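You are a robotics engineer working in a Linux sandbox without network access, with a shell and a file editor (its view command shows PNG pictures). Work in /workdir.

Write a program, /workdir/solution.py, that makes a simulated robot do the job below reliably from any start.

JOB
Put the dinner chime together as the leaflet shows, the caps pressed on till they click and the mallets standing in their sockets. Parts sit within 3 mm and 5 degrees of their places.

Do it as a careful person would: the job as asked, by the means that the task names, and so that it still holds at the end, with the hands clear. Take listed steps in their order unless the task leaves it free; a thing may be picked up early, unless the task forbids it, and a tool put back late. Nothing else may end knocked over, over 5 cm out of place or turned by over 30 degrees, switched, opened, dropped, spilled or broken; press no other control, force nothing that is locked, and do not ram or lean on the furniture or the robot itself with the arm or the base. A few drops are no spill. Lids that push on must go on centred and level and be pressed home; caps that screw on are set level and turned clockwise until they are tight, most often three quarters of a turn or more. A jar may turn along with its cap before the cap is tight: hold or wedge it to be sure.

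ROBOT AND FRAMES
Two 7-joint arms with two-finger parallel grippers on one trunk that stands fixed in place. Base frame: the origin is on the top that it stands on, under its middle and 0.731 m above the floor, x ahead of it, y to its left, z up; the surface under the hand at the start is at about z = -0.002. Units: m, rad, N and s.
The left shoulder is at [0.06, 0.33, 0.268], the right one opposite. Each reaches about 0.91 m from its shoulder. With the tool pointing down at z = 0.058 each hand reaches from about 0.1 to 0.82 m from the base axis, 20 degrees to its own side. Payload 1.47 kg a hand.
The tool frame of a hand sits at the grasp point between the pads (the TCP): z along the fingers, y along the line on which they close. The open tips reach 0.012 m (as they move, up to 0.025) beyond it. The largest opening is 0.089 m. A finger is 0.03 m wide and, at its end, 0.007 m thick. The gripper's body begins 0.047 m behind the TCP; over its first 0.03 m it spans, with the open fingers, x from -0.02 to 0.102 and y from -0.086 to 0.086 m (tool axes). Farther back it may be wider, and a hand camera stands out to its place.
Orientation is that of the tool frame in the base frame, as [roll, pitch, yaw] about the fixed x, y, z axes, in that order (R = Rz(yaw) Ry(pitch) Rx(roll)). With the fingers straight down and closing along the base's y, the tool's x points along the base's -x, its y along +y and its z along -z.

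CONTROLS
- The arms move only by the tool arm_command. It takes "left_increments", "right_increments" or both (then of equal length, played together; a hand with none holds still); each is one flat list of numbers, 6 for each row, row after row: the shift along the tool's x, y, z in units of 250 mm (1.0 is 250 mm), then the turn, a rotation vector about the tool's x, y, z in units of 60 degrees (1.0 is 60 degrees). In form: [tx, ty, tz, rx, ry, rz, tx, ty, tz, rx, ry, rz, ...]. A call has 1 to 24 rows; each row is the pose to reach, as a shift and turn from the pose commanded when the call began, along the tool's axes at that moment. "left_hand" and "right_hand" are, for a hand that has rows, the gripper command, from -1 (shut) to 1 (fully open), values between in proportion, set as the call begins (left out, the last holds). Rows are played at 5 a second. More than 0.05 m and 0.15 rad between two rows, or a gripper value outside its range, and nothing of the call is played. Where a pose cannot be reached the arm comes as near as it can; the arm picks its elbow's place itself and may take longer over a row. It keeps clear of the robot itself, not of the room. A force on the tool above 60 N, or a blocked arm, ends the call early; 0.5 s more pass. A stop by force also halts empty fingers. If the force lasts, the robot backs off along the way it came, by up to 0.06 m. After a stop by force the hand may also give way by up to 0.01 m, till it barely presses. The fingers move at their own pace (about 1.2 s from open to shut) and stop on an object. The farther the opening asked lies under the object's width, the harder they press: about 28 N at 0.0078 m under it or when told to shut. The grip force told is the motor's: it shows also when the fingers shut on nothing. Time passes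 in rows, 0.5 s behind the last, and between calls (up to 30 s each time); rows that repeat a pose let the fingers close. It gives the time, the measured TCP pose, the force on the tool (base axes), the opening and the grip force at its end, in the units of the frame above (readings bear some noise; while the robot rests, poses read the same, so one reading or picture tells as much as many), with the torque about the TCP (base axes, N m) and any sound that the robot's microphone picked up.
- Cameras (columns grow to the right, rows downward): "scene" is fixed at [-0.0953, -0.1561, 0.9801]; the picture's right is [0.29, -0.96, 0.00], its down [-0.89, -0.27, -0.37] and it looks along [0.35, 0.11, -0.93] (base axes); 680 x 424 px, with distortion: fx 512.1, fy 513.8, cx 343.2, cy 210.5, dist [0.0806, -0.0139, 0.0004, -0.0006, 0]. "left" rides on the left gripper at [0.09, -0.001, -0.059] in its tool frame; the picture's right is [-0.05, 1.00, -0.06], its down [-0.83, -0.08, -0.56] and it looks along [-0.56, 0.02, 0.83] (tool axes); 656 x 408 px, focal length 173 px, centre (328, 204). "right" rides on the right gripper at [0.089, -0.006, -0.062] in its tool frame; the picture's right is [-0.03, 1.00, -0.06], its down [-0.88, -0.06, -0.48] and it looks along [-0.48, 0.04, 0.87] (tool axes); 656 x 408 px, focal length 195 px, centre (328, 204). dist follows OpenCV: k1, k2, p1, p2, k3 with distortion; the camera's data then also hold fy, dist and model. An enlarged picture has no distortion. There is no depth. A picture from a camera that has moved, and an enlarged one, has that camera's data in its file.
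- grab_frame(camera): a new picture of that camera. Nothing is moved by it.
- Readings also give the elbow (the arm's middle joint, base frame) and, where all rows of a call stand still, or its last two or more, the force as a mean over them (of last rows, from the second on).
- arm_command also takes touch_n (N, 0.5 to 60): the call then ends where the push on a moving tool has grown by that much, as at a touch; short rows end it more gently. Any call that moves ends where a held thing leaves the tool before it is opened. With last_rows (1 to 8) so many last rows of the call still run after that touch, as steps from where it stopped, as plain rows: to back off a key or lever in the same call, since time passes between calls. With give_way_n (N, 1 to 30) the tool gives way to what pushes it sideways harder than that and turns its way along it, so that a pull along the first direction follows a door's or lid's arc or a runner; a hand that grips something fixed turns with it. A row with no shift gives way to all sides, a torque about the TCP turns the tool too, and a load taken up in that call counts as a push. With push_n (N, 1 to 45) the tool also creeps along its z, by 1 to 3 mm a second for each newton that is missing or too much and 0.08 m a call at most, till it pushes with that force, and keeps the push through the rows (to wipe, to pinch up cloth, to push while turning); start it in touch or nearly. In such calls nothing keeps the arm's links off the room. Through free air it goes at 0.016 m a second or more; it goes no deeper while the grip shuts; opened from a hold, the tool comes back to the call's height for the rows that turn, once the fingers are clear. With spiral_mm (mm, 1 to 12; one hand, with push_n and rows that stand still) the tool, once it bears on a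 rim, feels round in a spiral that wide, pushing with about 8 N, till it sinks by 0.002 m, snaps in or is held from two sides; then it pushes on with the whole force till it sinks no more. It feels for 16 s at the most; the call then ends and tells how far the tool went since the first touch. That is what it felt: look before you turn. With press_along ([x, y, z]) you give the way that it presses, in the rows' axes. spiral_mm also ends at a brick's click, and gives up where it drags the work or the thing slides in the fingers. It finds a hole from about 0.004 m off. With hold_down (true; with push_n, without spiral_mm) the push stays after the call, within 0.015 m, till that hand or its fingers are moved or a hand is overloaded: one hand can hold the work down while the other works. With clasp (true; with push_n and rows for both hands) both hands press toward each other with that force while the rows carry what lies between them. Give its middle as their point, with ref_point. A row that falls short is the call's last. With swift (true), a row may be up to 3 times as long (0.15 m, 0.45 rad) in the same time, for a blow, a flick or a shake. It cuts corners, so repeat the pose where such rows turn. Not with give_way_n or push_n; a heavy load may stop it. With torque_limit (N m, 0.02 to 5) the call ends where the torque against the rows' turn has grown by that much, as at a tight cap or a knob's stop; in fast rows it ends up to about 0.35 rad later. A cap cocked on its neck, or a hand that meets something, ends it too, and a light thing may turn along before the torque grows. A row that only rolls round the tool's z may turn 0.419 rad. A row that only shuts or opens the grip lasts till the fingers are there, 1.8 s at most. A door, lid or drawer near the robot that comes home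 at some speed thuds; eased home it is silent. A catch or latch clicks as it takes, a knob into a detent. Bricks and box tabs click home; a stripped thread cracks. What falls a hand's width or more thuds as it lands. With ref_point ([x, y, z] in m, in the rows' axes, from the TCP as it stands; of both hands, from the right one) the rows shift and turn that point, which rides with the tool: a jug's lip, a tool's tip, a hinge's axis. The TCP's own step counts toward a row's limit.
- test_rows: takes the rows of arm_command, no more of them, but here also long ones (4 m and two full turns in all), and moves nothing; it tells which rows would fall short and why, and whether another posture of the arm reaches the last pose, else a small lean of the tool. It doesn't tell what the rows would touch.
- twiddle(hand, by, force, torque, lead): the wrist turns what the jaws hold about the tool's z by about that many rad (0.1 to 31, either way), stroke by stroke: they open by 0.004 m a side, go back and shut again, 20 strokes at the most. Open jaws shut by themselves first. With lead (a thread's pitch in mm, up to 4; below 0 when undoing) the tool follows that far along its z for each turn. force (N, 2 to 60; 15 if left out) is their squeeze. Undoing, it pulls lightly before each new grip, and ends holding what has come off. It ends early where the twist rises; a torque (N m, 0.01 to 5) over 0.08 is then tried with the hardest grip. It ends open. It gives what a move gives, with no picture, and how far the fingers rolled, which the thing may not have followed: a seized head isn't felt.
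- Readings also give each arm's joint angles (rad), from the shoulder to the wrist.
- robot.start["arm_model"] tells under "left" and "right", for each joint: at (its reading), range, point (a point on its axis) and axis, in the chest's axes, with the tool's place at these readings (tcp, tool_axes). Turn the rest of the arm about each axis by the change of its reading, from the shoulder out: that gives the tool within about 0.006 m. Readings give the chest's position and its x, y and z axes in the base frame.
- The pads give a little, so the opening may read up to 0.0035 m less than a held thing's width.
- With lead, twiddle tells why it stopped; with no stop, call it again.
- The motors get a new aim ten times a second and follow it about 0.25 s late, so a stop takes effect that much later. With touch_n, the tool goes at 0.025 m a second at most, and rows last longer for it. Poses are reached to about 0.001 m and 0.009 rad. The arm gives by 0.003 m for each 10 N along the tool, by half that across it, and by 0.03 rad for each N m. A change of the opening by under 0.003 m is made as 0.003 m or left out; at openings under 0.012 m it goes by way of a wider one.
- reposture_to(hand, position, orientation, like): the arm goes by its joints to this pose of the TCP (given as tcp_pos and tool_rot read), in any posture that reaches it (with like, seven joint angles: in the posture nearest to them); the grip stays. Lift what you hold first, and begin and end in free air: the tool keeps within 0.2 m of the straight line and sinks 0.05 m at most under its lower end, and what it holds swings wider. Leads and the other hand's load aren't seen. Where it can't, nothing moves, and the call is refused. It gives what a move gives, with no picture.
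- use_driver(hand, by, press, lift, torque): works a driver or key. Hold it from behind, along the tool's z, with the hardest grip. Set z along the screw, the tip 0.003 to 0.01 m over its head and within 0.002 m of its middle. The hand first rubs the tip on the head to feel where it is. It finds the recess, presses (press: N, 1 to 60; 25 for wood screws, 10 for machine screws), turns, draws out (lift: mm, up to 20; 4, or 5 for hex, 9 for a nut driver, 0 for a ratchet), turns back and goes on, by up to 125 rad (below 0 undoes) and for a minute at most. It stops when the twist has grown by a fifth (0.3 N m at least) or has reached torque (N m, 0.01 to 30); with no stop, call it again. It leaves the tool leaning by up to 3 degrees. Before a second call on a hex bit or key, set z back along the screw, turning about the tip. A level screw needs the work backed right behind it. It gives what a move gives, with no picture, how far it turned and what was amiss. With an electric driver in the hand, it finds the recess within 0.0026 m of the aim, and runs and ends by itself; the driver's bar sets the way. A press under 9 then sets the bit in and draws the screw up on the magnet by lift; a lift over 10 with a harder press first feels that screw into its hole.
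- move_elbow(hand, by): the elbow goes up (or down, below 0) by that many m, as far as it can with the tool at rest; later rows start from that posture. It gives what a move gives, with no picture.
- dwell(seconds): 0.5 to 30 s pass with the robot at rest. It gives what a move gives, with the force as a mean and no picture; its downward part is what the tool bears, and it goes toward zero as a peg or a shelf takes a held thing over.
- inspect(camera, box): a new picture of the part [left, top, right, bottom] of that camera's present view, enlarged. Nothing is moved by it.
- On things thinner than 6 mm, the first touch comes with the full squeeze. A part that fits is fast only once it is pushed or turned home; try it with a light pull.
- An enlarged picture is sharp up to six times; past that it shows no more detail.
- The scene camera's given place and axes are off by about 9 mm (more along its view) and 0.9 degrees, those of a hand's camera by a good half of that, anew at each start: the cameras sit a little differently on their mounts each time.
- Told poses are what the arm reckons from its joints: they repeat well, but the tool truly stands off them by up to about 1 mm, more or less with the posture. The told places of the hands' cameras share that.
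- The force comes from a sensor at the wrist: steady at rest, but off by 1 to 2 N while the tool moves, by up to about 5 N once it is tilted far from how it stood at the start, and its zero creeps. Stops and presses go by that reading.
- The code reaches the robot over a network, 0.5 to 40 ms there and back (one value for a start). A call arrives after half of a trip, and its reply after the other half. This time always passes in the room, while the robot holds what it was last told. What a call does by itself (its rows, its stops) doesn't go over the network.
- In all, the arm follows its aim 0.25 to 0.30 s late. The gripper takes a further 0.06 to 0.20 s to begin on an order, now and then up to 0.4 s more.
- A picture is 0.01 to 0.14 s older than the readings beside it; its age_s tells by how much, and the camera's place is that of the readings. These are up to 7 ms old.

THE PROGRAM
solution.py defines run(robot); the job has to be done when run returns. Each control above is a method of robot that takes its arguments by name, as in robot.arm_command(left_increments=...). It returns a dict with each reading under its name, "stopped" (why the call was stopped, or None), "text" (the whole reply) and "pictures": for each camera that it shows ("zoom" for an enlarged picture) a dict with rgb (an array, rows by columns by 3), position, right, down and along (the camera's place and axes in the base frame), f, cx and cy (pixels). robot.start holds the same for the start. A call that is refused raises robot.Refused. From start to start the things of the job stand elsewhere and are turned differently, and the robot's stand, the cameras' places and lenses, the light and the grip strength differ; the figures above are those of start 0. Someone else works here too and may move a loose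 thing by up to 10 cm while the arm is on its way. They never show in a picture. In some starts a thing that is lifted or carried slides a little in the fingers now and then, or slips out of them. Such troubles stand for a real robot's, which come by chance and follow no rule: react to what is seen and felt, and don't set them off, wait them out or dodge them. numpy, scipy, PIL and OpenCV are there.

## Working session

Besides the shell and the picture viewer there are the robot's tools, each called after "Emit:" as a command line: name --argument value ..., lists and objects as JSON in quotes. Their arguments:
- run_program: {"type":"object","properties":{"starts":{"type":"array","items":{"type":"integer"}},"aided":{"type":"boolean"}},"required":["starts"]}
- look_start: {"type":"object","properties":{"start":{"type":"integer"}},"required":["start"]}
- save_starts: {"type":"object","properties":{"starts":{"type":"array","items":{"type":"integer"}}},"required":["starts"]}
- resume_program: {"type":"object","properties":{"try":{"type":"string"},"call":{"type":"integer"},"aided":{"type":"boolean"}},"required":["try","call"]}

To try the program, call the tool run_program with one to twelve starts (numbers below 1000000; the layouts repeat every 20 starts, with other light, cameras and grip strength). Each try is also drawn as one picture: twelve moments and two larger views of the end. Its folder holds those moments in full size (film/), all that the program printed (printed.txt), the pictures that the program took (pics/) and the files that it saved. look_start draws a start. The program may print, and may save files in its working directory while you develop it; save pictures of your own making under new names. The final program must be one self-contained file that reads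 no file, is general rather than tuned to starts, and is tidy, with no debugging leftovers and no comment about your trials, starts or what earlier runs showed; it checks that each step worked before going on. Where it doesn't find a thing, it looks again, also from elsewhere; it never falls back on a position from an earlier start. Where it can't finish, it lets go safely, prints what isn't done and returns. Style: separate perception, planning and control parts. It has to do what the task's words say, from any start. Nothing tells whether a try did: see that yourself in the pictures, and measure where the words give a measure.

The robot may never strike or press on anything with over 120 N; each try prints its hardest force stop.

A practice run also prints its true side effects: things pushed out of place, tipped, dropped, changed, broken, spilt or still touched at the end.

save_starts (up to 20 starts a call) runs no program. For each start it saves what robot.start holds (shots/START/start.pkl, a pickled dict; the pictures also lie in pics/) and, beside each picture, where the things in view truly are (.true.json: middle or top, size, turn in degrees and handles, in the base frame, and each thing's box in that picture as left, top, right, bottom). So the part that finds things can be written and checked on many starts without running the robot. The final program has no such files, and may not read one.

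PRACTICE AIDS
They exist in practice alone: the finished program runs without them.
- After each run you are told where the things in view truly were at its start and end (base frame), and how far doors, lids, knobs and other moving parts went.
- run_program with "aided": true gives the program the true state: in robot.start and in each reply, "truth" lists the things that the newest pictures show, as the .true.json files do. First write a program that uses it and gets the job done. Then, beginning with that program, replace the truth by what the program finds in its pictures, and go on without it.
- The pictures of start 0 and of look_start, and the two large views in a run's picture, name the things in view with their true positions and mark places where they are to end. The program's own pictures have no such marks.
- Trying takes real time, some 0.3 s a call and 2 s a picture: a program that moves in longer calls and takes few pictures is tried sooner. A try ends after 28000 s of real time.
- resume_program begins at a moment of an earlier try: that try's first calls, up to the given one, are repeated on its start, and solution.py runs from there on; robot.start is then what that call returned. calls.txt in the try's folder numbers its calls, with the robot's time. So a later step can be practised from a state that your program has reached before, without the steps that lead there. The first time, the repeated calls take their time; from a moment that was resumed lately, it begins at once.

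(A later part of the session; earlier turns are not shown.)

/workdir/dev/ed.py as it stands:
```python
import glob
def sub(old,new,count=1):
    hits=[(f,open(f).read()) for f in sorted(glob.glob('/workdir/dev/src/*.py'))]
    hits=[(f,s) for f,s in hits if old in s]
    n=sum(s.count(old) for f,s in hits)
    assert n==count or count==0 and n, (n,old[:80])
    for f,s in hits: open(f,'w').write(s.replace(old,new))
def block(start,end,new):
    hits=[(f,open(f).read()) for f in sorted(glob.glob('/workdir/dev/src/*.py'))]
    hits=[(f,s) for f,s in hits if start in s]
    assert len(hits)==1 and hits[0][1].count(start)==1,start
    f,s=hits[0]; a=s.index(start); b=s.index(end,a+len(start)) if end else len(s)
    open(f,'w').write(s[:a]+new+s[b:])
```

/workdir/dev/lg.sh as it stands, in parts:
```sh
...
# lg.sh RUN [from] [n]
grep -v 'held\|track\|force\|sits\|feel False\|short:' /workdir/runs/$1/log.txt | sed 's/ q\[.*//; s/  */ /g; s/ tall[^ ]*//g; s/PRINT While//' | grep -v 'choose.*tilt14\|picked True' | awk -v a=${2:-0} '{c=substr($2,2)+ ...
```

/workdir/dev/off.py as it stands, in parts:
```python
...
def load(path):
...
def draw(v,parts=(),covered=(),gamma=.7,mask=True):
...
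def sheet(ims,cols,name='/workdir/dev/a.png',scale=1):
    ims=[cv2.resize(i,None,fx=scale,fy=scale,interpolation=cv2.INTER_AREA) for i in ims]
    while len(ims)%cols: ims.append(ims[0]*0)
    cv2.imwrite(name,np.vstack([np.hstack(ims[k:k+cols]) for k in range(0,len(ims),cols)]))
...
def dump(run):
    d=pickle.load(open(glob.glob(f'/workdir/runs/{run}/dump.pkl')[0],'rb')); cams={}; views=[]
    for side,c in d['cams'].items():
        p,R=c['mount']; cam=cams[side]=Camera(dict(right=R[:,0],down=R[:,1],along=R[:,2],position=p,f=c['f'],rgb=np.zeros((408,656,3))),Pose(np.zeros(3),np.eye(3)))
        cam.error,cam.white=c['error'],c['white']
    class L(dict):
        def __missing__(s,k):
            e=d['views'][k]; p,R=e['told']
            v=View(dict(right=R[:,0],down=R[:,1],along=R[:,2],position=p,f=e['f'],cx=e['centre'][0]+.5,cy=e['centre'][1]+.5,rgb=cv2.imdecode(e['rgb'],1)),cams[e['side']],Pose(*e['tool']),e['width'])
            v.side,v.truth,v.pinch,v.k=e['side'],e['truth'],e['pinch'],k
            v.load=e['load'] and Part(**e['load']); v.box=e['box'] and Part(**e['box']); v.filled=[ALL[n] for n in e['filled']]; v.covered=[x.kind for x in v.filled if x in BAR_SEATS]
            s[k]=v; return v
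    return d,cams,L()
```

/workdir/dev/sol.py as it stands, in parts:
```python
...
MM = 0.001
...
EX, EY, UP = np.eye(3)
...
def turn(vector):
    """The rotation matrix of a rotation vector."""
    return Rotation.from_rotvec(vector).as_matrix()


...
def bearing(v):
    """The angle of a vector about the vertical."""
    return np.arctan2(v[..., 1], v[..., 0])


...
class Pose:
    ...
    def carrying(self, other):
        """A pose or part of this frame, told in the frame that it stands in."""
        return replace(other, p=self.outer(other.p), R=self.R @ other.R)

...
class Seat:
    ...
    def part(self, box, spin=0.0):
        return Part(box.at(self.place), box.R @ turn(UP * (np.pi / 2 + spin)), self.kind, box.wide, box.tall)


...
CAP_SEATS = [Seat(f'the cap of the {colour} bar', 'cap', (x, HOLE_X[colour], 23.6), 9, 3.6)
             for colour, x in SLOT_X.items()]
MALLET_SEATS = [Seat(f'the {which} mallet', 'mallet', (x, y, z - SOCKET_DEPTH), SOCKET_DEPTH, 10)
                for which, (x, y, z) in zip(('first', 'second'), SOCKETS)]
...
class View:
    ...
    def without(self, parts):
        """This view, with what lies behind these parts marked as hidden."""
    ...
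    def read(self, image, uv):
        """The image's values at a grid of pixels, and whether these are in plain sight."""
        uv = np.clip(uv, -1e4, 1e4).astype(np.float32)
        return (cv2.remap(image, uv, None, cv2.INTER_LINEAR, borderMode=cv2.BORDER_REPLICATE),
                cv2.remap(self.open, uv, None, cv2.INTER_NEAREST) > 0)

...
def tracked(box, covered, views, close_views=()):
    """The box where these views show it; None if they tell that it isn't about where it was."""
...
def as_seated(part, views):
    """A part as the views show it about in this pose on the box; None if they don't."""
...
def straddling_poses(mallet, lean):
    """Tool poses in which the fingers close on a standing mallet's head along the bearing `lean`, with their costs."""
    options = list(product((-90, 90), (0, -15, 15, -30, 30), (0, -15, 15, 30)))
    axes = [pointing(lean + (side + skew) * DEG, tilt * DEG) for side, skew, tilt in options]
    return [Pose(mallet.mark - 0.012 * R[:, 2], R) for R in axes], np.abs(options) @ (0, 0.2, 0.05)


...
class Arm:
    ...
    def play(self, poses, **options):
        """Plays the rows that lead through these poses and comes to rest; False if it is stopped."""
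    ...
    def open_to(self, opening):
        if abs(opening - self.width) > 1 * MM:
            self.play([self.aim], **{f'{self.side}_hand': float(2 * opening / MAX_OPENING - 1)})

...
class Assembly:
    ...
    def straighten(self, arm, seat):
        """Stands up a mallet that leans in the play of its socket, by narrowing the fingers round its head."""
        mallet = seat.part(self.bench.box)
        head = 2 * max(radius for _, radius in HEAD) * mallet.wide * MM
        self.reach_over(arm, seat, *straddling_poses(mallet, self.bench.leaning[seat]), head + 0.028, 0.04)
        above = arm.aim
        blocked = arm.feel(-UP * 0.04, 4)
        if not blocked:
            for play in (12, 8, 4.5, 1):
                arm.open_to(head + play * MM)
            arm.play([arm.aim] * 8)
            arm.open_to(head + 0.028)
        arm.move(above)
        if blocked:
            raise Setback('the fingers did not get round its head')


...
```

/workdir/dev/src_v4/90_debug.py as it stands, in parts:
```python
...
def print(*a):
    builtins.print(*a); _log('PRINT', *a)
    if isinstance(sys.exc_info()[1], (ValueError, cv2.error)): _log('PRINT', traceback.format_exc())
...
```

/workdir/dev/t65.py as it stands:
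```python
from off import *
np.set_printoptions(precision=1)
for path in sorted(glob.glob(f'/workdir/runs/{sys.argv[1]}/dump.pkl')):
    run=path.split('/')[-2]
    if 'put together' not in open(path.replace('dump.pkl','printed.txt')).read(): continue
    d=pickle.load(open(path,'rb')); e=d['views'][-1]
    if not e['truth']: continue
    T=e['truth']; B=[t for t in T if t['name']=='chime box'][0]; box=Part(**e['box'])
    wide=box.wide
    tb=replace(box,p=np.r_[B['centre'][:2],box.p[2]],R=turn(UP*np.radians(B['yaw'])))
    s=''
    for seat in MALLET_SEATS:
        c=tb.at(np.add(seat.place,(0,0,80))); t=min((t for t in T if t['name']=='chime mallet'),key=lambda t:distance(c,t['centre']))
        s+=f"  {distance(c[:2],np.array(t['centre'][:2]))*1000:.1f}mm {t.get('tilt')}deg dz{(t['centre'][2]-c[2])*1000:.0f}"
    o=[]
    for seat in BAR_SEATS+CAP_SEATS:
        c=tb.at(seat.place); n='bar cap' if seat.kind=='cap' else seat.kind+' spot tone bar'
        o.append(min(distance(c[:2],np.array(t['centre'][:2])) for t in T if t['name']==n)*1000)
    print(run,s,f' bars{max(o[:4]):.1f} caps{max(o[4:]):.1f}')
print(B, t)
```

Emit:
run_program --starts '[200,204,205,206,207,209,210,212]' --aided true

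```text
start 200: the program ran to its end; ended at 888 s after 541 calls; force stops 0; side effects: none; picture: runs/044_start200/film.png
truly, at the start (base frame, m): chime box middle [0.324, -0.02, 0.031], turned -86.0 degrees; red spot tone bar middle [0.263, 0.231, 0.014], turned 92.0 degrees; yellow spot tone bar middle [0.248, 0.18, 0.014], turned 87.0 degrees; green spot tone bar middle [0.265, 0.342, 0.014], turned 86.0 degrees; blue spot tone bar middle [0.272, 0.289, 0.014], turned -85.0 degrees; chime mallet middle [0.307, -0.283, 0.017], turned -85.0 degrees; chime mallet middle [0.311, -0.337, 0.017], turned -85.0 degrees; bar cap middle [0.301, -0.168, 0.005], turned -82.0 degrees; bar cap middle [0.23, -0.241, 0.011], turned 49.0 degrees; bar cap middle [0.329, -0.212, 0.011], turned -113.0 degrees; bar cap middle [0.399, -0.219, 0.011], turned 154.0 degrees; leaflet middle [0.538, 0.011, 0.118], turned -89.0 degrees; mallet tray middle [0.313, -0.283, 0.008], turned -85.0 degrees; bar tray middle [0.262, 0.257, 0.004], turned -88.0 degrees; yellow t-shirt middle [0.468, -0.504, 0.032], its own corners (two of the hem, then the upper outer ends) [[0.459, -0.429, 0.003], [0.471, -0.497, 0.003], [0.378, -0.557, 0.003], [0.538, -0.447, 0.003]], the middle of its top edge [0.452, -0.586, 0.006], 21% lying open; clothes basket middle [0.459, -0.502, 0.037], turned -176.0 degrees
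truly, at the end (base frame, m): chime box middle [0.324, -0.02, 0.031], turned -86.0 degrees; red spot tone bar middle [0.317, 0.068, 0.049], turned 94.0 degrees; yellow spot tone bar middle [0.322, 0.017, 0.049], turned 94.0 degrees; green spot tone bar middle [0.326, -0.034, 0.049], turned -86.0 degrees; blue spot tone bar middle [0.33, -0.084, 0.049], turned 94.0 degrees; chime mallet middle [0.311, -0.119, 0.087], turned -32.0 degrees; chime mallet middle [0.391, -0.114, 0.087], turned -155.0 degrees; bar cap middle [0.365, -0.082, 0.062], turned -78.0 degrees; bar cap middle [0.367, 0.021, 0.062], turned 111.0 degrees; bar cap middle [0.369, 0.073, 0.062], turned -89.0 degrees; bar cap middle [0.366, -0.03, 0.062], turned 157.0 degrees; mallet tray middle [0.313, -0.283, 0.008], turned -85.0 degrees; yellow t-shirt middle [0.468, -0.504, 0.032], its own corners (two of the hem, then the upper outer ends) [[0.459, -0.429, 0.003], [0.471, -0.497, 0.003], [0.378, -0.557, 0.003], [0.538, -0.447, 0.003]], the middle of its top edge [0.452, -0.586, 0.006], 21% lying open; clothes basket middle [0.459, -0.502, 0.037], turned -176.0 degrees; bar tray middle [0.262, 0.257, 0.004], turned -88.0 degrees
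The chime is put together.
clock 888 calls 541 views 131 cpu 67

start 204: the program ran to its end; ended at 851 s after 535 calls; force stops 0; side effects: none; picture: runs/044_start204/film.png
truly, at the start (base frame, m): chime box middle [0.275, 0.002, 0.03], turned 9.0 degrees; red spot tone bar middle [0.32, 0.243, 0.017], turned 95.0 degrees; yellow spot tone bar middle [0.316, 0.291, 0.017], turned 93.0 degrees; green spot tone bar middle [0.313, 0.343, 0.017], turned 92.0 degrees; blue spot tone bar middle [0.326, 0.198, 0.017], turned -81.0 degrees; chime mallet middle [0.318, -0.256, 0.018], turned -91.0 degrees; chime mallet middle [0.318, -0.307, 0.018], turned -91.0 degrees; bar cap middle [0.203, -0.184, 0.007], turned 39.0 degrees; bar cap middle [0.206, -0.137, 0.007], turned -143.0 degrees; bar cap middle [0.245, -0.227, 0.012], turned -99.0 degrees; bar cap middle [0.405, -0.207, 0.012], turned -10.0 degrees; leaflet middle [0.552, 0.008, 0.114], turned -88.0 degrees; mallet tray middle [0.324, -0.257, 0.01], turned -91.0 degrees; bar tray middle [0.318, 0.267, 0.007], turned -85.0 degrees
truly, at the end (base frame, m): chime box middle [0.275, 0.002, 0.03], turned 9.0 degrees; red spot tone bar middle [0.194, -0.012, 0.046], turned 9.0 degrees; yellow spot tone bar middle [0.241, -0.003, 0.046], turned 9.0 degrees; green spot tone bar middle [0.288, 0.004, 0.046], turned 9.0 degrees; blue spot tone bar middle [0.335, 0.012, 0.046], turned -171.0 degrees; chime mallet middle [0.369, -0.002, 0.082], turned 8.0 degrees; chime mallet middle [0.356, 0.071, 0.082], turned 19.0 degrees; bar cap middle [0.186, 0.036, 0.058], turned 18.0 degrees; bar cap middle [0.234, 0.038, 0.058], turned -124.0 degrees; bar cap middle [0.282, 0.041, 0.058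], turned -40.0 degrees; bar cap middle [0.33, 0.045, 0.058], turned 10.0 degrees; yellow t-shirt middle [0.464, -0.457, 0.032], its own corners (two of the hem, then the upper outer ends) [[0.457, -0.384, 0.005], [0.466, -0.451, 0.005], [0.374, -0.505, 0.004], [0.533, -0.404, 0.004]], the middle of its top edge [0.446, -0.535, 0.008], 20% lying open; clothes basket middle [0.455, -0.455, 0.034], turned -178.0 degrees; bar tray middle [0.318, 0.267, 0.007], turned -85.0 degrees; mallet tray middle [0.324, -0.256, 0.01], turned -91.0 degrees
While fitting the cap of the green bar: the fingers did not get round it.
While fitting the cap of the green bar: it is no longer where it was seen.
While fitting the second mallet: it has slipped out of the fingers.
The chime is put together.
clock 850 calls 535 views 137 cpu 68

start 205: the program ran to its end; ended at 858 s after 517 calls; force stops 0; side effects: none; picture: runs/044_start205/film.png
truly, at the start (base frame, m): chime box middle [0.263, -0.069, 0.021], turned -88.0 degrees; red spot tone bar middle [0.285, 0.221, 0.006], turned 103.0 degrees; yellow spot tone bar middle [0.313, 0.169, 0.006], turned 103.0 degrees; green spot tone bar middle [0.295, 0.311, 0.006], turned 102.0 degrees; blue spot tone bar middle [0.276, 0.263, 0.006], turned 104.0 degrees; chime mallet middle [0.316, -0.285, 0.008], turned -86.0 degrees; chime mallet middle [0.319, -0.335, 0.008], turned -86.0 degrees; bar cap middle [0.243, -0.259, 0.003], turned -179.0 degrees; bar cap middle [0.185, -0.248, -0.003], turned 123.0 degrees; bar cap middle [0.335, -0.246, 0.003], turned -122.0 degrees; bar cap middle [0.373, -0.245, 0.003], turned -107.0 degrees; leaflet middle [0.54, -0.002, 0.107], turned -86.0 degrees; mallet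 tray middle [0.322, -0.285, 0.0], turned -86.0 degrees; yellow t-shirt middle [0.464, -0.491, 0.023], its own corners (two of the hem, then the upper outer ends) [[0.454, -0.418, -0.005], [0.466, -0.485, -0.005], [0.375, -0.543, -0.005], [0.531, -0.436, -0.005]], the middle of its top edge [0.447, -0.571, -0.001], 20% lying open; bar tray middle [0.297, 0.24, -0.004], turned -77.0 degrees; clothes basket middle [0.455, -0.489, 0.028], turned -176.0 degrees
truly, at the end (base frame, m): chime box middle [0.263, -0.068, 0.021], turned -88.0 degrees; red spot tone bar middle [0.26, 0.013, 0.038], turned 92.0 degrees; yellow spot tone bar middle [0.262, -0.034, 0.038], turned 92.0 degrees; green spot tone bar middle [0.264, -0.082, 0.038], turned 92.0 degrees; blue spot tone bar middle [0.266, -0.129, 0.038], turned -88.0 degrees; chime mallet middle [0.249, -0.161, 0.074], turned -175.0 degrees; chime mallet middle [0.321, -0.158, 0.074], turned -174.0 degrees; bar cap middle [0.299, -0.127, 0.05], turned -44.0 degrees; bar cap middle [0.308, 0.015, 0.05], turned 85.0 degrees; bar cap middle [0.301, -0.08, 0.05], turned -80.0 degrees; bar cap middle [0.304, -0.032, 0.05], turned -65.0 degrees; yellow t-shirt middle [0.464, -0.491, 0.023], its own corners (two of the hem, then the upper outer ends) [[0.454, -0.418, -0.005], [0.466, -0.485, -0.005], [0.375, -0.543, -0.005], [0.531, -0.436, -0.005]], the middle of its top edge [0.447, -0.571, -0.001], 20% lying open; mallet tray middle [0.322, -0.285, 0.0], turned -86.0 degrees; clothes basket middle [0.455, -0.489, 0.028], turned -176.0 degrees; bar tray middle [0.297, 0.24, -0.004], turned -77.0 degrees
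While fitting the cap of the blue bar: it has slipped out of the fingers.
The chime is put together.
clock 858 calls 517 views 125 cpu 74

start 206: the program ran to its end; ended at 909 s after 565 calls; force stops 0; side effects: none; picture: runs/044_start206/film.png
truly, at the start (base frame, m): chime box middle [0.274, -0.091, 0.029], turned -95.0 degrees; red spot tone bar middle [0.304, 0.176, 0.01], turned 78.0 degrees; yellow spot tone bar middle [0.317, 0.282, 0.01], turned 80.0 degrees; green spot tone bar middle [0.315, 0.227, 0.01], turned 78.0 degrees; blue spot tone bar middle [0.291, 0.109, 0.01], turned 67.0 degrees; chime mallet middle [0.244, -0.393, 0.011], turned -94.0 degrees; chime mallet middle [0.24, -0.448, 0.011], turned -94.0 degrees; bar cap middle [0.171, -0.329, 0.006], turned -27.0 degrees; bar cap middle [0.216, -0.327, 0.006], turned -79.0 degrees; bar cap middle [0.264, -0.268, 0.0], turned 144.0 degrees; bar cap middle [0.347, -0.352, 0.006], turned -47.0 degrees; yellow t-shirt middle [0.381, -0.645, 0.03], its own corners (two of the hem, then the upper outer ends) [[0.382, -0.562, -0.003], [0.385, -0.639, -0.003], [0.273, -0.69, -0.003], [0.466, -0.594, -0.003]], the middle of its top edge [0.351, -0.732, 0.001], 20% lying open; clothes basket middle [0.371, -0.642, 0.034], turned 176.0 degrees; leaflet middle [0.541, -0.16, 0.126], turned -93.0 degrees; bar tray middle [0.309, 0.202, -0.001], turned -102.0 degrees; mallet tray middle [0.251, -0.394, 0.002], turned -94.0 degrees
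truly, at the end (base frame, m): chime box middle [0.275, -0.091, 0.029], turned -95.0 degrees; red spot tone bar middle [0.283, -0.002, 0.049], turned 85.0 degrees; yellow spot tone bar middle [0.278, -0.054, 0.049], turned 85.0 degrees; green spot tone bar middle [0.273, -0.105, 0.049], turned 85.0 degrees; blue spot tone bar middle [0.268, -0.156, 0.049], turned 85.0 degrees; chime mallet middle [0.327, -0.193, 0.093], turned 10.0 degrees; chime mallet middle [0.246, -0.188, 0.093], turned -170.0 degrees; bar cap middle [0.324, -0.057, 0.064], turned 28.0 degrees; bar cap middle [0.314, -0.108, 0.064], turned -146.0 degrees; bar cap middle [0.334, -0.006, 0.064], turned 159.0 degrees; bar cap middle [0.305, -0.16, 0.064], turned 26.0 degrees; mallet tray middle [0.251, -0.394, 0.002], turned -94.0 degrees; bar tray middle [0.309, 0.202, -0.001], turned -102.0 degrees; yellow t-shirt middle [0.381, -0.645, 0.03], its own corners (two of the hem, then the upper outer ends) [[0.382, -0.562, -0.003], [0.385, -0.639, -0.003], [0.273, -0.69, -0.003], [0.466, -0.594, -0.003]], the middle of its top edge [0.351, -0.732, 0.001], 20% lying open; clothes basket middle [0.371, -0.642, 0.034], turned 176.0 degrees; leaflet middle [0.541, -0.16, 0.126], turned -93.0 degrees
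While fitting the red bar: it has slipped out of the fingers.
Not done: the first mallet leans a little in its socket.
clock 909 calls 565 views 134 cpu 64

start 207: the program ran to its end; ended at 827 s after 495 calls; force stops 0; side effects: none; picture: runs/044_start207/film.png
truly, at the start (base frame, m): chime box middle [0.211, -0.009, 0.028], turned 48.0 degrees; red spot tone bar middle [0.268, 0.25, 0.01], turned 93.0 degrees; yellow spot tone bar middle [0.264, 0.368, 0.01], turned 94.0 degrees; green spot tone bar middle [0.271, 0.199, 0.01], turned 93.0 degrees; blue spot tone bar middle [0.265, 0.302, 0.01], turned 93.0 degrees; chime mallet middle [0.26, -0.256, 0.012], turned -90.0 degrees; chime mallet middle [0.261, -0.308, 0.012], turned -90.0 degrees; bar cap middle [0.136, -0.196, 0.001], turned -100.0 degrees; bar cap middle [0.257, -0.183, 0.006], turned 45.0 degrees; bar cap middle [0.135, -0.157, 0.001], turned -158.0 degrees; bar cap middle [0.348, -0.217, 0.006], turned 145.0 degrees; leaflet middle [0.495, -0.025, 0.124], turned -91.0 degrees; mallet tray middle [0.267, -0.256, 0.003], turned -90.0 degrees; bar tray middle [0.267, 0.276, -0.001], turned -87.0 degrees; yellow t-shirt middle [0.397, -0.475, 0.026], its own corners (two of the hem, then the upper outer ends) [[0.392, -0.401, -0.002], [0.4, -0.469, -0.002], [0.305, -0.522, -0.002], [0.468, -0.423, -0.002]], the middle of its top edge [0.376, -0.554, 0.001], 20% lying open; clothes basket middle [0.388, -0.472, 0.031], turned -180.0 degrees
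truly, at the end (base frame, m): chime box middle [0.211, -0.01, 0.028], turned 48.0 degrees; red spot tone bar middle [0.154, -0.073, 0.047], turned 48.0 degrees; yellow spot tone bar middle [0.187, -0.036, 0.047], turned 48.0 degrees; green spot tone bar middle [0.219, 0.001, 0.047], turned -132.0 degrees; blue spot tone bar middle [0.253, 0.037, 0.047], turned 48.0 degrees; chime mallet middle [0.288, 0.048, 0.089], turned 8.0 degrees; chime mallet middle [0.233, 0.099, 0.089], turned 92.0 degrees; bar cap middle [0.191, 0.027, 0.061], turned -102.0 degrees; bar cap middle [0.227, 0.06, 0.061], turned 83.0 degrees; bar cap middle [0.117, -0.04, 0.061], turned -179.0 degrees; bar cap middle [0.154, -0.007, 0.061], turned -137.0 degrees; yellow t-shirt middle [0.397, -0.475, 0.026], its own corners (two of the hem, then the upper outer ends) [[0.392, -0.402, -0.002], [0.4, -0.469, -0.002], [0.305, -0.522, -0.002], [0.468, -0.424, -0.002]], the middle of its top edge [0.376, -0.554, 0.001], 20% lying open; clothes basket middle [0.388, -0.473, 0.031], turned -180.0 degrees; bar tray middle [0.265, 0.27, -0.001], turned -88.0 degrees; mallet tray middle [0.267, -0.255, 0.003], turned -90.0 degrees
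While fitting the first mallet: the fingers did not get round it.
The chime is put together.
clock 827 calls 495 views 124 cpu 62

start 209: the program ran to its end; ended at 968 s after 620 calls; force stops 0; side effects: none; picture: runs/044_start209/film.png
truly, at the start (base frame, m): chime box middle [0.275, -0.032, 0.026], turned 3.0 degrees; red spot tone bar middle [0.271, 0.21, 0.011], turned 93.0 degrees; yellow spot tone bar middle [0.289, 0.336, 0.011], turned 101.0 degrees; green spot tone bar middle [0.286, 0.161, 0.011], turned 88.0 degrees; blue spot tone bar middle [0.282, 0.279, 0.011], turned 91.0 degrees; chime mallet middle [0.327, -0.296, 0.014], turned -89.0 degrees; chime mallet middle [0.328, -0.349, 0.014], turned -89.0 degrees; bar cap middle [0.343, -0.191, 0.002], turned -81.0 degrees; bar cap middle [0.198, -0.327, 0.002], turned -130.0 degrees; bar cap middle [0.353, -0.233, 0.007], turned 12.0 degrees; bar cap middle [0.387, -0.217, 0.007], turned 60.0 degrees; leaflet middle [0.555, -0.082, 0.122], turned -87.0 degrees; mallet tray middle [0.333, -0.296, 0.005], turned -89.0 degrees; yellow t-shirt middle [0.472, -0.504, 0.028], its own corners (two of the hem, then the upper outer ends) [[0.463, -0.431, 0.0], [0.475, -0.498, 0.0], [0.384, -0.556, 0.0], [0.54, -0.449, 0.0]], the middle of its top edge [0.456, -0.584, 0.003], 21% lying open; clothes basket middle [0.463, -0.502, 0.034], turned -176.0 degrees; bar tray middle [0.289, 0.239, 0.001], turned -92.0 degrees
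truly, at the end (base frame, m): chime box middle [0.275, -0.032, 0.026], turned 3.0 degrees; red spot tone bar middle [0.188, -0.036, 0.043], turned -177.0 degrees; yellow spot tone bar middle [0.238, -0.034, 0.043], turned 3.0 degrees; green spot tone bar middle [0.289, -0.031, 0.043], turned -177.0 degrees; blue spot tone bar middle [0.338, -0.028, 0.043], turned -177.0 degrees; chime mallet middle [0.373, -0.046, 0.079], turned -25.0 degrees; chime mallet middle [0.369, 0.032, 0.079], turned -104.0 degrees; bar cap middle [0.337, 0.007, 0.055], turned -68.0 degrees; bar cap middle [0.185, 0.014, 0.055], turned -78.0 degrees; bar cap middle [0.236, 0.011, 0.055], turned 45.0 degrees; bar cap middle [0.286, 0.009, 0.055], turned 93.0 degrees; mallet tray middle [0.333, -0.296, 0.005], turned -89.0 degrees; yellow t-shirt middle [0.472, -0.504, 0.028], its own corners (two of the hem, then the upper outer ends) [[0.463, -0.431, 0.0], [0.475, -0.498, 0.0], [0.384, -0.556, 0.0], [0.54, -0.449, 0.0]], the middle of its top edge [0.456, -0.584, 0.003], 21% lying open; clothes basket middle [0.463, -0.502, 0.034], turned -176.0 degrees; bar tray middle [0.289, 0.239, 0.001], turned -92.0 degrees
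The chime is put together.
clock 968 calls 620 views 162 cpu 63

start 210: the program ran to its end; ended at 841 s after 529 calls; force stops 0; side effects: none; picture: runs/044_start210/film.png
truly, at the start (base frame, m): chime box middle [0.342, -0.046, 0.029], turned 177.0 degrees; red spot tone bar middle [0.411, 0.201, 0.013], turned -93.0 degrees; yellow spot tone bar middle [0.402, 0.328, 0.013], turned 90.0 degrees; green spot tone bar middle [0.401, 0.149, 0.013], turned 90.0 degrees; blue spot tone bar middle [0.401, 0.269, 0.013], turned 90.0 degrees; chime mallet middle [0.343, -0.334, 0.016], turned -91.0 degrees; chime mallet middle [0.341, -0.394, 0.016], turned -91.0 degrees; bar cap middle [0.213, -0.216, 0.002], turned 77.0 degrees; bar cap middle [0.207, -0.347, 0.002], turned 60.0 degrees; bar cap middle [0.399, -0.2, 0.002], turned -115.0 degrees; bar cap middle [0.451, -0.267, 0.008], turned -97.0 degrees; bar tray middle [0.401, 0.239, 0.001], turned -90.0 degrees; leaflet middle [0.65, -0.066, 0.132], turned -95.0 degrees; mallet tray middle [0.35, -0.335, 0.005], turned -91.0 degrees
truly, at the end (base frame, m): chime box middle [0.342, -0.046, 0.029], turned 177.0 degrees; red spot tone bar middle [0.44, -0.051, 0.048], turned 177.0 degrees; yellow spot tone bar middle [0.383, -0.048, 0.048], turned -3.0 degrees; green spot tone bar middle [0.327, -0.045, 0.048], turned -3.0 degrees; blue spot tone bar middle [0.271, -0.043, 0.048], turned -3.0 degrees; chime mallet middle [0.23, -0.106, 0.089], turned 26.0 degrees; chime mallet middle [0.234, -0.019, 0.089], turned 124.0 degrees; bar cap middle [0.438, -0.108, 0.062], turned 44.0 degrees; bar cap middle [0.381, -0.099, 0.062], turned 127.0 degrees; bar cap middle [0.325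, -0.091, 0.062], turned -88.0 degrees; bar cap middle [0.268, -0.083, 0.062], turned -30.0 degrees; mallet tray middle [0.35, -0.335, 0.005], turned -91.0 degrees; bar tray middle [0.401, 0.239, 0.001], turned -90.0 degrees; yellow t-shirt middle [0.489, -0.599, 0.033], its own corners (two of the hem, then the upper outer ends) [[0.489, -0.514, 0.0], [0.494, -0.592, 0.0], [0.382, -0.645, -0.001], [0.574, -0.545, -0.001]], the middle of its top edge [0.46, -0.687, 0.004], 21% lying open; clothes basket middle [0.48, -0.595, 0.037], turned 177.0 degrees
The chime is put together.
clock 841 calls 529 views 121 cpu 50

start 212: the program ran to its end; ended at 852 s after 541 calls; force stops 0; side effects: none; picture: runs/044_start212/film.png
truly, at the start (base frame, m): chime box middle [0.258, 0.053, 0.03], turned -22.0 degrees; red spot tone bar middle [0.36, 0.303, 0.014], turned 77.0 degrees; yellow spot tone bar middle [0.366, 0.418, 0.014], turned 83.0 degrees; green spot tone bar middle [0.347, 0.253, 0.014], turned 79.0 degrees; blue spot tone bar middle [0.366, 0.352, 0.014], turned 82.0 degrees; chime mallet middle [0.344, -0.212, 0.015], turned -90.0 degrees; chime mallet middle [0.344, -0.267, 0.015], turned -90.0 degrees; bar cap middle [0.214, -0.108, 0.003], turned 0.0 degrees; bar cap middle [0.254, -0.186, 0.009], turned -142.0 degrees; bar cap middle [0.384, -0.158, 0.009], turned -111.0 degrees; bar cap middle [0.422, -0.139, 0.009], turned 59.0 degrees; leaflet middle [0.591, 0.035, 0.112], turned -88.0 degrees; mallet tray middle [0.351, -0.213, 0.006], turned -90.0 degrees; bar tray middle [0.355, 0.33, 0.003], turned -96.0 degrees; yellow t-shirt middle [0.485, -0.424, 0.029], its own corners (two of the hem, then the upper outer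 ends) [[0.479, -0.349, 0.001], [0.488, -0.418, 0.001], [0.393, -0.473, 0.0], [0.557, -0.371, 0.0]], the middle of its top edge [0.466, -0.504, 0.004], 20% lying open; clothes basket middle [0.476, -0.422, 0.034], turned -179.0 degrees
truly, at the end (base frame, m): chime box middle [0.259, 0.053, 0.03], turned -22.0 degrees; red spot tone bar middle [0.176, 0.086, 0.048], turned -22.0 degrees; yellow spot tone bar middle [0.224, 0.067, 0.048], turned -22.0 degrees; green spot tone bar middle [0.272, 0.048, 0.048], turned -22.0 degrees; blue spot tone bar middle [0.319, 0.028, 0.048], turned 158.0 degrees; chime mallet middle [0.344, -0.002, 0.088], turned 27.0 degrees; chime mallet middle [0.373, 0.072, 0.088], turned 29.0 degrees; bar cap middle [0.241, 0.11, 0.062], turned 9.0 degrees; bar cap middle [0.333, 0.063, 0.062], turned -134.0 degrees; bar cap middle [0.195, 0.134, 0.062], turned -82.0 degrees; bar cap middle [0.287, 0.086, 0.062], turned 87.0 degrees; bar tray middle [0.355, 0.33, 0.003], turned -96.0 degrees; yellow t-shirt middle [0.485, -0.424, 0.029], its own corners (two of the hem, then the upper outer ends) [[0.479, -0.349, 0.001], [0.488, -0.418, 0.001], [0.393, -0.473, 0.0], [0.557, -0.371, 0.0]], the middle of its top edge [0.466, -0.504, 0.004], 20% lying open; clothes basket middle [0.476, -0.422, 0.034], turned -179.0 degrees; mallet tray middle [0.351, -0.212, 0.006], turned -90.0 degrees
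The chime is put together.
clock 852 calls 541 views 120 cpu 48
```

```bash
cd /workdir/dev && python t65.py '044*' | cut -c1-120 | head -8; grep -c STRAIGHTENED ../runs/044*/log.txt | tr '\n' ' '
```

```text
044_start200   1.2mm 0deg dz0  0.6mm 0deg dz0  bars1.7 caps1.1
044_start204   0.9mm 0deg dz-0  0.9mm 0deg dz-0  bars1.2 caps0.7
044_start205   0.8mm 0deg dz0  1.6mm 0deg dz0  bars1.4 caps0.7
044_start207   1.1mm 1deg dz0  0.5mm 0deg dz0  bars1.4 caps1.0
044_start209   1.0mm 0deg dz1  0.4mm 0deg dz1  bars1.0 caps0.5
044_start210   0.5mm 0deg dz0  0.6mm 0deg dz0  bars1.1 caps1.0
044_start212   1.0mm 0deg dz-1  0.8mm 0deg dz-1  bars0.8 caps1.0
{'name': 'chime box', 'centre': [0.259, 0.053, 0.03], 'size': [0.242, 0.176, 0.069], 'yaw': -22.0, 'tilt': 0, 'foot_top_
../runs/044_start200/log.txt:4 ../runs/044_start204/log.txt:0 ../runs/044_start205/log.txt:0 ../runs/044_start206/log.txt:4 ../runs/044_start207/log.txt:1 ../runs/044_start209/log.txt:3 ../runs/044_start210/log.txt:3 ../runs/044_start212/log.txt:3 
```

```bash
cd /workdir/dev && cat > t66.py <<'E'
from off import *
import re
for path in sorted(glob.glob(f'/workdir/runs/{sys.argv[1]}/dump.pkl')):
    run=path.split('/')[-2]; L=open(path.replace('dump.pkl','log.txt')).read().split('\n')
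    if not any('STRAIGHTENED' in l for l in L): continue
    d,cams,V=dump(run); print(run,f'wide{V[len(d["views"])-1].box.wide:.3f} tall{V[len(d["views"])-1].box.tall:.3f}',[t['size'] for t in d['views'][-1]['truth'] if t['name']=='chime mallet'][0]); done=set(); ch=None
    for l in L:
        if ' choose ' in l: ch=re.search(r'\[.*?\] h\S+ tilt\S+',l)[0]
        if 'STRAIGHTENED' in l: print('    go',re.sub(' +',' ',ch))
        if ' sits True mallet' in l and (k:=int(l.split()[2][1:])) not in done:
            done.add(k); vs=[V[j] for j in (k-2,k-1,k)]; box=tracked(vs[0].box,vs[0].covered,vs); s=''
            for seat in MALLET_SEATS:
                m=as_seated(seat.part(box),[v.without([o.part(box) for o in CAP_SEATS+MALLET_SEATS if o is not seat]) for v in vs])
                s+=f'  {np.degrees(np.arccos(m.R[2,2])):.1f}@{np.degrees(bearing(m.R[:,2])):.0f}'
            print(s)
E
python t66.py '044*'
```

```text
044_start200 wide0.984 tall0.957 [0.024, 0.024, 0.152]
  1.6@109  2.3@15
    go [ 390.9 -114. 164. ] h-161 tilt0
    go [ 312.1 -120.2 164. ] h-75 tilt0
  2.0@-147  0.1@-130
    go [ 390.5 -113.9 164. ] h-57 tilt0
  2.6@134  0.1@-110
    go [ 390.4 -113.9 164. ] h-137 tilt0
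  0.2@-27  0.1@-124
044_start206 wide0.994 tall1.075 [0.024, 0.024, 0.172]
  1.6@39  1.7@-170
    go [ 325.4 -194.8 177.2] h-51 tilt0
    go [ 245.9 -188.6 177.2] h-80 tilt0
  2.1@-44  0.2@-159
    go [ 325.3 -194.8 177.2] h-134 tilt0
  1.8@-41  0.2@-91
    go [ 325.3 -194.8 177.2] h-131 tilt0
  2.3@52  0.1@-100
044_start207 wide0.946 tall1.023 [0.023, 0.023, 0.163]
  2.0@44  0.7@-143
    go [231.3 99.3 170.2] h-45 tilt0
  0.5@22  0.4@-148
044_start209 wide0.968 tall0.900 [0.023, 0.023, 0.143]Traceback (most recent call last):
  File "/workdir/dev/t66.py", line 14, in <module>
    s+=f'  {np.degrees(np.arccos(m.R[2,2])):.1f}@{np.degrees(bearing(m.R[:,2])):.0f}'
                                 ^^^
AttributeError: 'NoneType' object has no attribute 'R'
```

```bash
cd /workdir/dev && cat > e57.py <<'E'
from ed import *
sub('''by narrowing the fingers round its head."""''','''by a brief grip on its head."""''')
sub("""            for play in (12, 8, 4.5, 1):
                arm.open_to(head + play * MM)
            arm.play([arm.aim] * 8)
            arm.open_to(head + 0.028)
""","""            for play in (-3, 2, 28):
                arm.open_to(head + play * MM)
                arm.play([arm.aim] * 3)
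""")
sub("""    return [Pose(mallet.mark - 0.012 * R[:, 2], R) for R in axes], np.abs(options) @ (0, 0.2, 0.05)""",
"""    over_foot = mallet.mark - 0.5 * MM * turn(UP * lean)[:, 0]
    return [Pose(over_foot - 0.012 * R[:, 2], R) for R in axes], np.abs(options) @ (0, 0.2, 0.05)""")
E
python e57.py; sed -i "s/s+=f'  {np.degrees(np.arccos(m.R\[2,2\])):.1f}@{np.degrees(bearing(m.R\[:,2\])):.0f}'/s+=f'  {np.degrees(np.arccos(m.R[2,2])):.1f}@{np.degrees(bearing(m.R[:,2])):.0f}' if m else '  None'/" t66.py; python t66.py '044_start2[01][029]' | tail -22; grep 'sits.*mallet\|SEATED.*mallet\|PRINT\|ROUND' ../runs/044_start209/log.txt | cut -c1-130; grep 'sits.*mallet' ../runs/044_start20[06]/log.txt | cut -c1-60
```

```text
044_start209 wide0.968 tall0.900 [0.023, 0.023, 0.143]
  3.1@34  None
    go [368.5 31.6 151.6] h-55 tilt0
  1.6@118  0.1@140
    go [368.6 31.6 151.6] h-154 tilt0
  2.4@-164  0.1@-118
    go [368.5 31.6 151.6] h-74 tilt0
  0.1@31  0.1@-91
044_start210 wide1.090 tall1.016 [0.026, 0.026, 0.162]
  2.0@165  1.7@87
    go [ 229.6 -105.8 169.8] h-106 tilt0
    go [233.9 -19.2 169.8] h-3 tilt0
  0.2@1  2.0@1
    go [233.7 -18.8 169.8] h-88 tilt0
  0.2@-14  0.1@16
044_start212 wide0.989 tall0.994 [0.024, 0.024, 0.159]
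  2.4@-162  1.8@137
    go [373.1 72.2 168.2] h-72 tilt0
    go [344. -1.6 168.2] h-134 tilt0
  0.1@-33  2.4@-136
    go [343.6 -1.2 168.2] h-46 tilt0
  0.1@-111  0.1@-28
 649.2 c411 v104 SEATED the first mallet
 742.9 c481 v128 SEATED the second mallet
 757.0 c490 v131  sits True mallet m0.81 at[368.5  31.6   5.5] err[ 0.7  0.8 -1.6] tilt3.0/3 tall0.900/0.894 off [ 0. -0. -1.]
 757.0 c490 v131  sits False mallet m0.18 at[372.7 -45.7  13.7] err[ -1.3 -78.5   6.6] tilt2.4/3 tall0.900/0.894 off [0.  0.  7.2]
 791.7 c512 v135 ROUND [ 200. -360.    0.] []
 799.7 c519 v138 ROUND [ 360. -360.    0.] []
 810.7 c527 v141 ROUND [ 200. -120.    0.] []
 818.8 c534 v144 ROUND [ 360. -120.    0.] ['mallet m0.84 at[ 418.6 -122.2   -2.5] err[ 0.8 -1.7 -0.3] tilt85.9/87 tall0.919/0.894
 878.0 c564 v150 SEATED the second mallet
 898.2 c576 v153  sits True mallet m0.82 at[368.6  31.6   7.1] err[ 0.7  0.4 -0. ] tilt1.6/2 tall0.900/0.894 off [ 0.  -0.   0.6]
 898.2 c576 v153  sits True mallet m0.77 at[372.8 -45.8   7. ] err[-0.3  0.4 -0. ] tilt0.1/0 tall0.900/0.894 off [ 0.  -0.   0.5]
 933.6 c598 v157  sits True mallet m0.86 at[368.5  31.6   6.5] err[-0.3 -0.2 -0.6] tilt2.4/3 tall0.900/0.894 off [ 0. -0. -0.]
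 933.6 c598 v157  sits True mallet m0.73 at[372.7 -45.7   7.7] err[-0.4  0.2  0.6] tilt0.1/0 tall0.900/0.894 off [0.  0.  1.2]
 962.7 c618 v161  sits True mallet m0.78 at[368.6  31.8   6.5] err[-0.3 -0.1 -0.6] tilt0.1/0 tall0.900/0.894 off [ 0. -0. -0.]
 962.7 c618 v161  sits True mallet m0.72 at[372.8 -45.6   7.4] err[-0.2  0.3  0.4] tilt0.1/0 tall0.900/0.894 off [ 0.  -0.   0.9]
 967.8 c620 v161 PRINT The chime is put together.
 967.8 c620 v161 PRINT clock 968 calls 620 views 162 cpu 63
../runs/044_start200/log.txt: 764.7 c464 v117  sits True mal
../runs/044_start200/log.txt: 764.7 c464 v117  sits True mal
../runs/044_start200/log.txt: 819.8 c498 v122  sits True mal
../runs/044_start200/log.txt: 819.8 c498 v122  sits True mal
../runs/044_start200/log.txt: 849.5 c518 v126  sits True mal
../runs/044_start200/log.txt: 849.5 c518 v126  sits True mal
../runs/044_start200/log.txt: 882.7 c539 v130  sits True mal
../runs/044_start200/log.txt: 882.7 c539 v130  sits True mal
../runs/044_start206/log.txt: 786.0 c485 v120  sits True mal
../runs/044_start206/log.txt: 786.0 c485 v120  sits True mal
../runs/044_start206/log.txt: 837.8 c519 v125  sits True mal
../runs/044_start206/log.txt: 837.8 c519 v125  sits True mal
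../runs/044_start206/log.txt: 871.6 c541 v129  sits True mal
../runs/044_start206/log.txt: 871.6 c541 v129  sits True mal
../runs/044_start206/log.txt: 904.4 c563 v133  sits True mal
../runs/044_start206/log.txt: 904.4 c563 v133  sits True mal
```

```bash
cd /workdir/dev && awk '{c=substr($2,2)+0; if (c>=411 && c<=483) print}' ../runs/044_start209/log.txt | grep -v 'track True' | sed 's/ q\[.*//; s/  */ /g; s/ tall[^ ]*//g' | cut -c1-175; echo;  awk '{c=substr($2,2)+0; if (c>=340 && c<=420) print}' ../runs/044_start207/log.txt | grep -B8 'did not get' | sed 's/ q\[.*//; s/  */ /g; s/ tall[^ ]*//g' | cut -c1-175; echo; grep -B7 -A8 'did not get' ../runs/044_start204/log.txt | sed 's/ q\[.*//; s/  */ /g; s/ tall[^ ]*//g' | cut -c1-175
```

```text
 649.2 c411 v104 SEATED the first mallet
 649.2 c412 v104 choose right cost2.5 rank0 [ 278.5 -379.8 143.3] h-80 tilt14 roll0 top188
 658.9 c419 v107 examine mallet m0.92 at[ 255.4 -297.6 13.6] err[ 0.3 0.2 -0.5] tilt90.1/90
 658.9 c419 v107 tight 0.0
 658.9 c420 v107 choose right cost19.3 rank0 [ 342.5 -295.5 33. ] h1 tilt40 roll0 top143
 679.3 c425 v107 feel False of-50.9 z73.1 w19.6 F[-0.8 0.5 2.4]
 679.3 c426 v108 hover True mallet m0.79 at[ 255.2 -297.4 13.6] err[ 0.1 0.3 -0.5] tilt90.1/90
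 684.9 c428 v108 feel False of-40.0 z33.3 w19.6 F[-0.8 0.5 2.5]
 688.2 c430 v108 picked True
 688.2 c431 v108 choose right cost4.5 rank0 [ 377.4 -119.6 139.5] h93 tilt-50 roll0 top147
 695.6 c434 v109 held mallet m0.70 at[374. -48.3 48.5] err[-0.1 -0.6 -0.6] tilt1.4/17 moved [ 2.4 -0.1 -0.6] [ 0. 1.2 -0. ] w7.7/7.7
 697.0 c437 v111 held mallet m0.74 at[373.1 -40.1 39.6] err[ 0.3 5.4 -10.5] tilt0.4/15 moved [ 4.4 -0.3 10. ] [ 0.1 0.5 -0. ] w7.7/7.7
 698.4 c440 v113 held mallet m0.84 at[373.2 -44.7 49.9] err[ -0.3 5.5 -10.2] tilt0.4/15 moved [ 0. -0.1 -0.7] [ 0. 0.4 -0. ] w7.7/7.7
 702.5 c443 v114 feel True of-44.8 z119.3 w7.7 F[-0.3 -0.1 -1.5]
 703.7 c444 v114 feel True of-27.1 z118.9 w7.7 F[-0.1 -0.2 -1.7]
 704.9 c446 v115 held mallet m0.90 at[371.1 -45.1 49.2] err[ 0.2 5.8 -10.9] tilt1.1/17 moved [0.5 1.2 0.5] [-0.5 0.5 0.6] w7.7/7.7
 709.2 c449 v116 feel True of-44.9 z118.6 w7.7 F[-0.2 -0.3 -1.2]
 710.4 c450 v116 feel True of-25.8 z118.1 w7.7 F[-0.1 -0.2 -0.9]
 711.6 c452 v117 held mallet m0.92 at[370.6 -45.1 48.5] err[ 0. 7.5 -11.6] tilt1.7/19 moved [0.5 0.3 0.7] [-0.2 0.5 0.2] w7.7/7.7
 712.9 c455 v119 held mallet m0.88 at[372.8 -45.6 50.2] err[ -0.1 7.1 -10.9] tilt0.5/18 moved [ 0. -0.1 -0.8] [ 0. 0.5 -0.1] w7.7/7.7
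 717.3 c458 v120 feel True of-44.8 z117.9 w7.7 F[ 0. -0.1 -1.3]
 718.5 c459 v120 feel True of-25.2 z117.2 w7.7 F[-0.1 0.2 -1.2]
 719.7 c461 v121 held mallet m0.87 at[372.7 -45. 49.6] err[ 0.4 9.5 -12.5] tilt1.2/20 moved [ 0.5 -0. 0.6] [0. 0.7 0. ] w7.7/7.7
 724.2 c464 v122 feel True of-45.0 z116.9 w7.7 F[ 0. -0.2 -1.6]
 725.4 c465 v122 feel True of-23.7 z116.6 w7.7 F[-0.3 -0.3 -1.7]
 726.5 c467 v123 held mallet m0.82 at[373.2 -44. 49.6] err[ -0.1 10.1 -12.5] tilt1.7/22 moved [ 0.6 -0.2 0.3] [ 0. 0.7 -0. ] w7.7/7.7
 727.9 c470 v125 held mallet m0.82 at[372.6 -45.2 50.3] err[ 0.6 10.6 -11.8] tilt0.6/20 moved [-0.3 -0.4 -0.2] [ 0.1 0.4 -0.1] w7.7/7.7
 732.5 c473 v126 feel True of-44.8 z116.3 w7.7 F[ 0.2 0.1 -1.4]
 733.7 c474 v126 feel True of-23.4 z116.3 w7.7 F[-0.1 0. -1.8]
 734.8 c476 v127 held mallet m0.74 at[372.8 -44. 48.9] err[ 0.5 12.7 -13.2] tilt0.6/22 moved [0.1 0. 0.5] [-0. 0.4 0.1] w7.7/7.7
 739.5 c479 v128 feel True of-44.9 z114.9 w8.0 F[-0.1 0.2 -1.8]
 742.9 c481 v128 SEATED the second mallet
 742.9 c482 v128 choose right cost3.8 rank0 [ 241.5 -141.8 267.9] h-60 tilt14 roll0 top268

 644.3 c394 v100 sits True cap m1.00 at[226.2 60.6 61.4] err[-0.8 0.6 0.4] tilt0.4/0 off [ 0.2 -0.3 -0.3]
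 644.3 c395 v100 choose right cost1.2 rank0 [ 283.9 -403.4 133.4] h-40 tilt14 roll0 top235
 652.7 c401 v103 examine mallet m0.93 at[ 178.6 -307.9 11.9] err[-0.6 0.7 -0.1] tilt90.0/90
 652.7 c401 v103 tight 3.0
 652.7 c402 v103 choose right cost29.7 rank0 [ 279.4 -307.2 31.7] h-180 tilt-28 roll0 top133
 666.7 c406 v103 feel False of-50.7 z72.1 w20.0 F[ 0.1 0.2 -0.1]
 666.7 c407 v104 hover True mallet m0.86 at[ 178.8 -308.2 11.9] err[-0.4 0.4 -0.1] tilt90.0/90
 671.2 c408 v104 feel True of-40.0 z37.2 w20.0 F[-0.5 0.5 0.2]
 672.4 c409 v104 PRINT While fitting the first mallet: the fingers did not get round it.

 486.3 c310 v81 choose right cost1.9 rank0 [ 257.8 -327.7 127.3] h-40 tilt14 roll0 top127
 494.0 c316 v84 examine cap m0.98 at[ 244.8 -226.6 12.5] err[-0.2 0.4 0.5] tilt0.1/0
 494.0 c316 v84 tight 0.0
 494.0 c317 v84 choose right cost13.2 rank0 [ 260.2 -217.7 36.4] h-150 tilt-15 roll0 top127
 507.2 c321 v84 feel False of-50.9 z76.6 w28.9 F[ 0.2 -0.9 0.2]
 507.2 c322 v85 hover True cap m0.90 at[ 245.2 -226.6 12.5] err[0.2 0.4 0.5] tilt0.1/0
 513.1 c324 v85 feel False of-40.0 z36.5 w28.9 F[ 0. -0.8 0. ]
 518.4 c327 v85 PRINT While fitting the cap of the green bar: the fingers did not get round it.
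 518.4 c328 v85 choose right cost2.3 rank0 [ 257.8 -327.5 127.1] h-40 tilt14 roll0 top127
 528.5 c335 v88 examine cap m0.96 at[ 244.6 -226.4 12.8] err[-0.4 -0.4 0.8] tilt0.1/0
 528.5 c335 v88 tight 0.3
 528.5 c336 v88 choose right cost18.7 rank0 [ 246.8 -227. 40.7] h-15 tilt15 roll0 top127
 538.0 c339 v88 feel False of-46.3 z80.7 w20.8 F[ 0.3 -0.8 0.3]
 538.0 c340 v89 hover False cap m0.00 at[ 244.6 -226.4 12.8] err[-87.4 -8.4 0.8] tilt0.1/0
 538.0 c340 v89 PRINT While fitting the cap of the green bar: it is no longer where it was seen.
 538.0 c341 v89 choose right cost1.1 rank0 [ 291.3 -316.7 127.4] h-20 tilt14 roll0 top127
```

```bash
cd /workdir/dev && cat > t67.py <<'E'
from off import *
d,cams,V=dump('044_start209')
ims=[]
for k in (109,110,103,104):
    v=V[k]; ims.append(draw(v,[v.tool.carrying(v.load)])); print(k,v.pinch*1000,v.load.p*1000,v.load.R[:,2],v.load.mark*1000)
sheet(ims,2)
E
python t67.py
```

```text
109 [-7.621 -0.    19.454] [54.196  0.    71.83 ] [-0.763 -0.    -0.646] [-47.295  -0.    -14.161]
110 [-7.621 -0.    19.454] [56.549 -0.063 71.22 ] [-0.776  0.    -0.631] [-46.649  -0.006 -12.715]
103 [-7.791  0.    23.166] [48.094  0.    70.141] [-0.765 -0.    -0.643] [-53.721  -0.    -15.441]
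104 [-7.791  0.    23.166] [47.751 -0.659 69.926] [-0.762  0.006 -0.647] [-53.666   0.108 -16.124]
```

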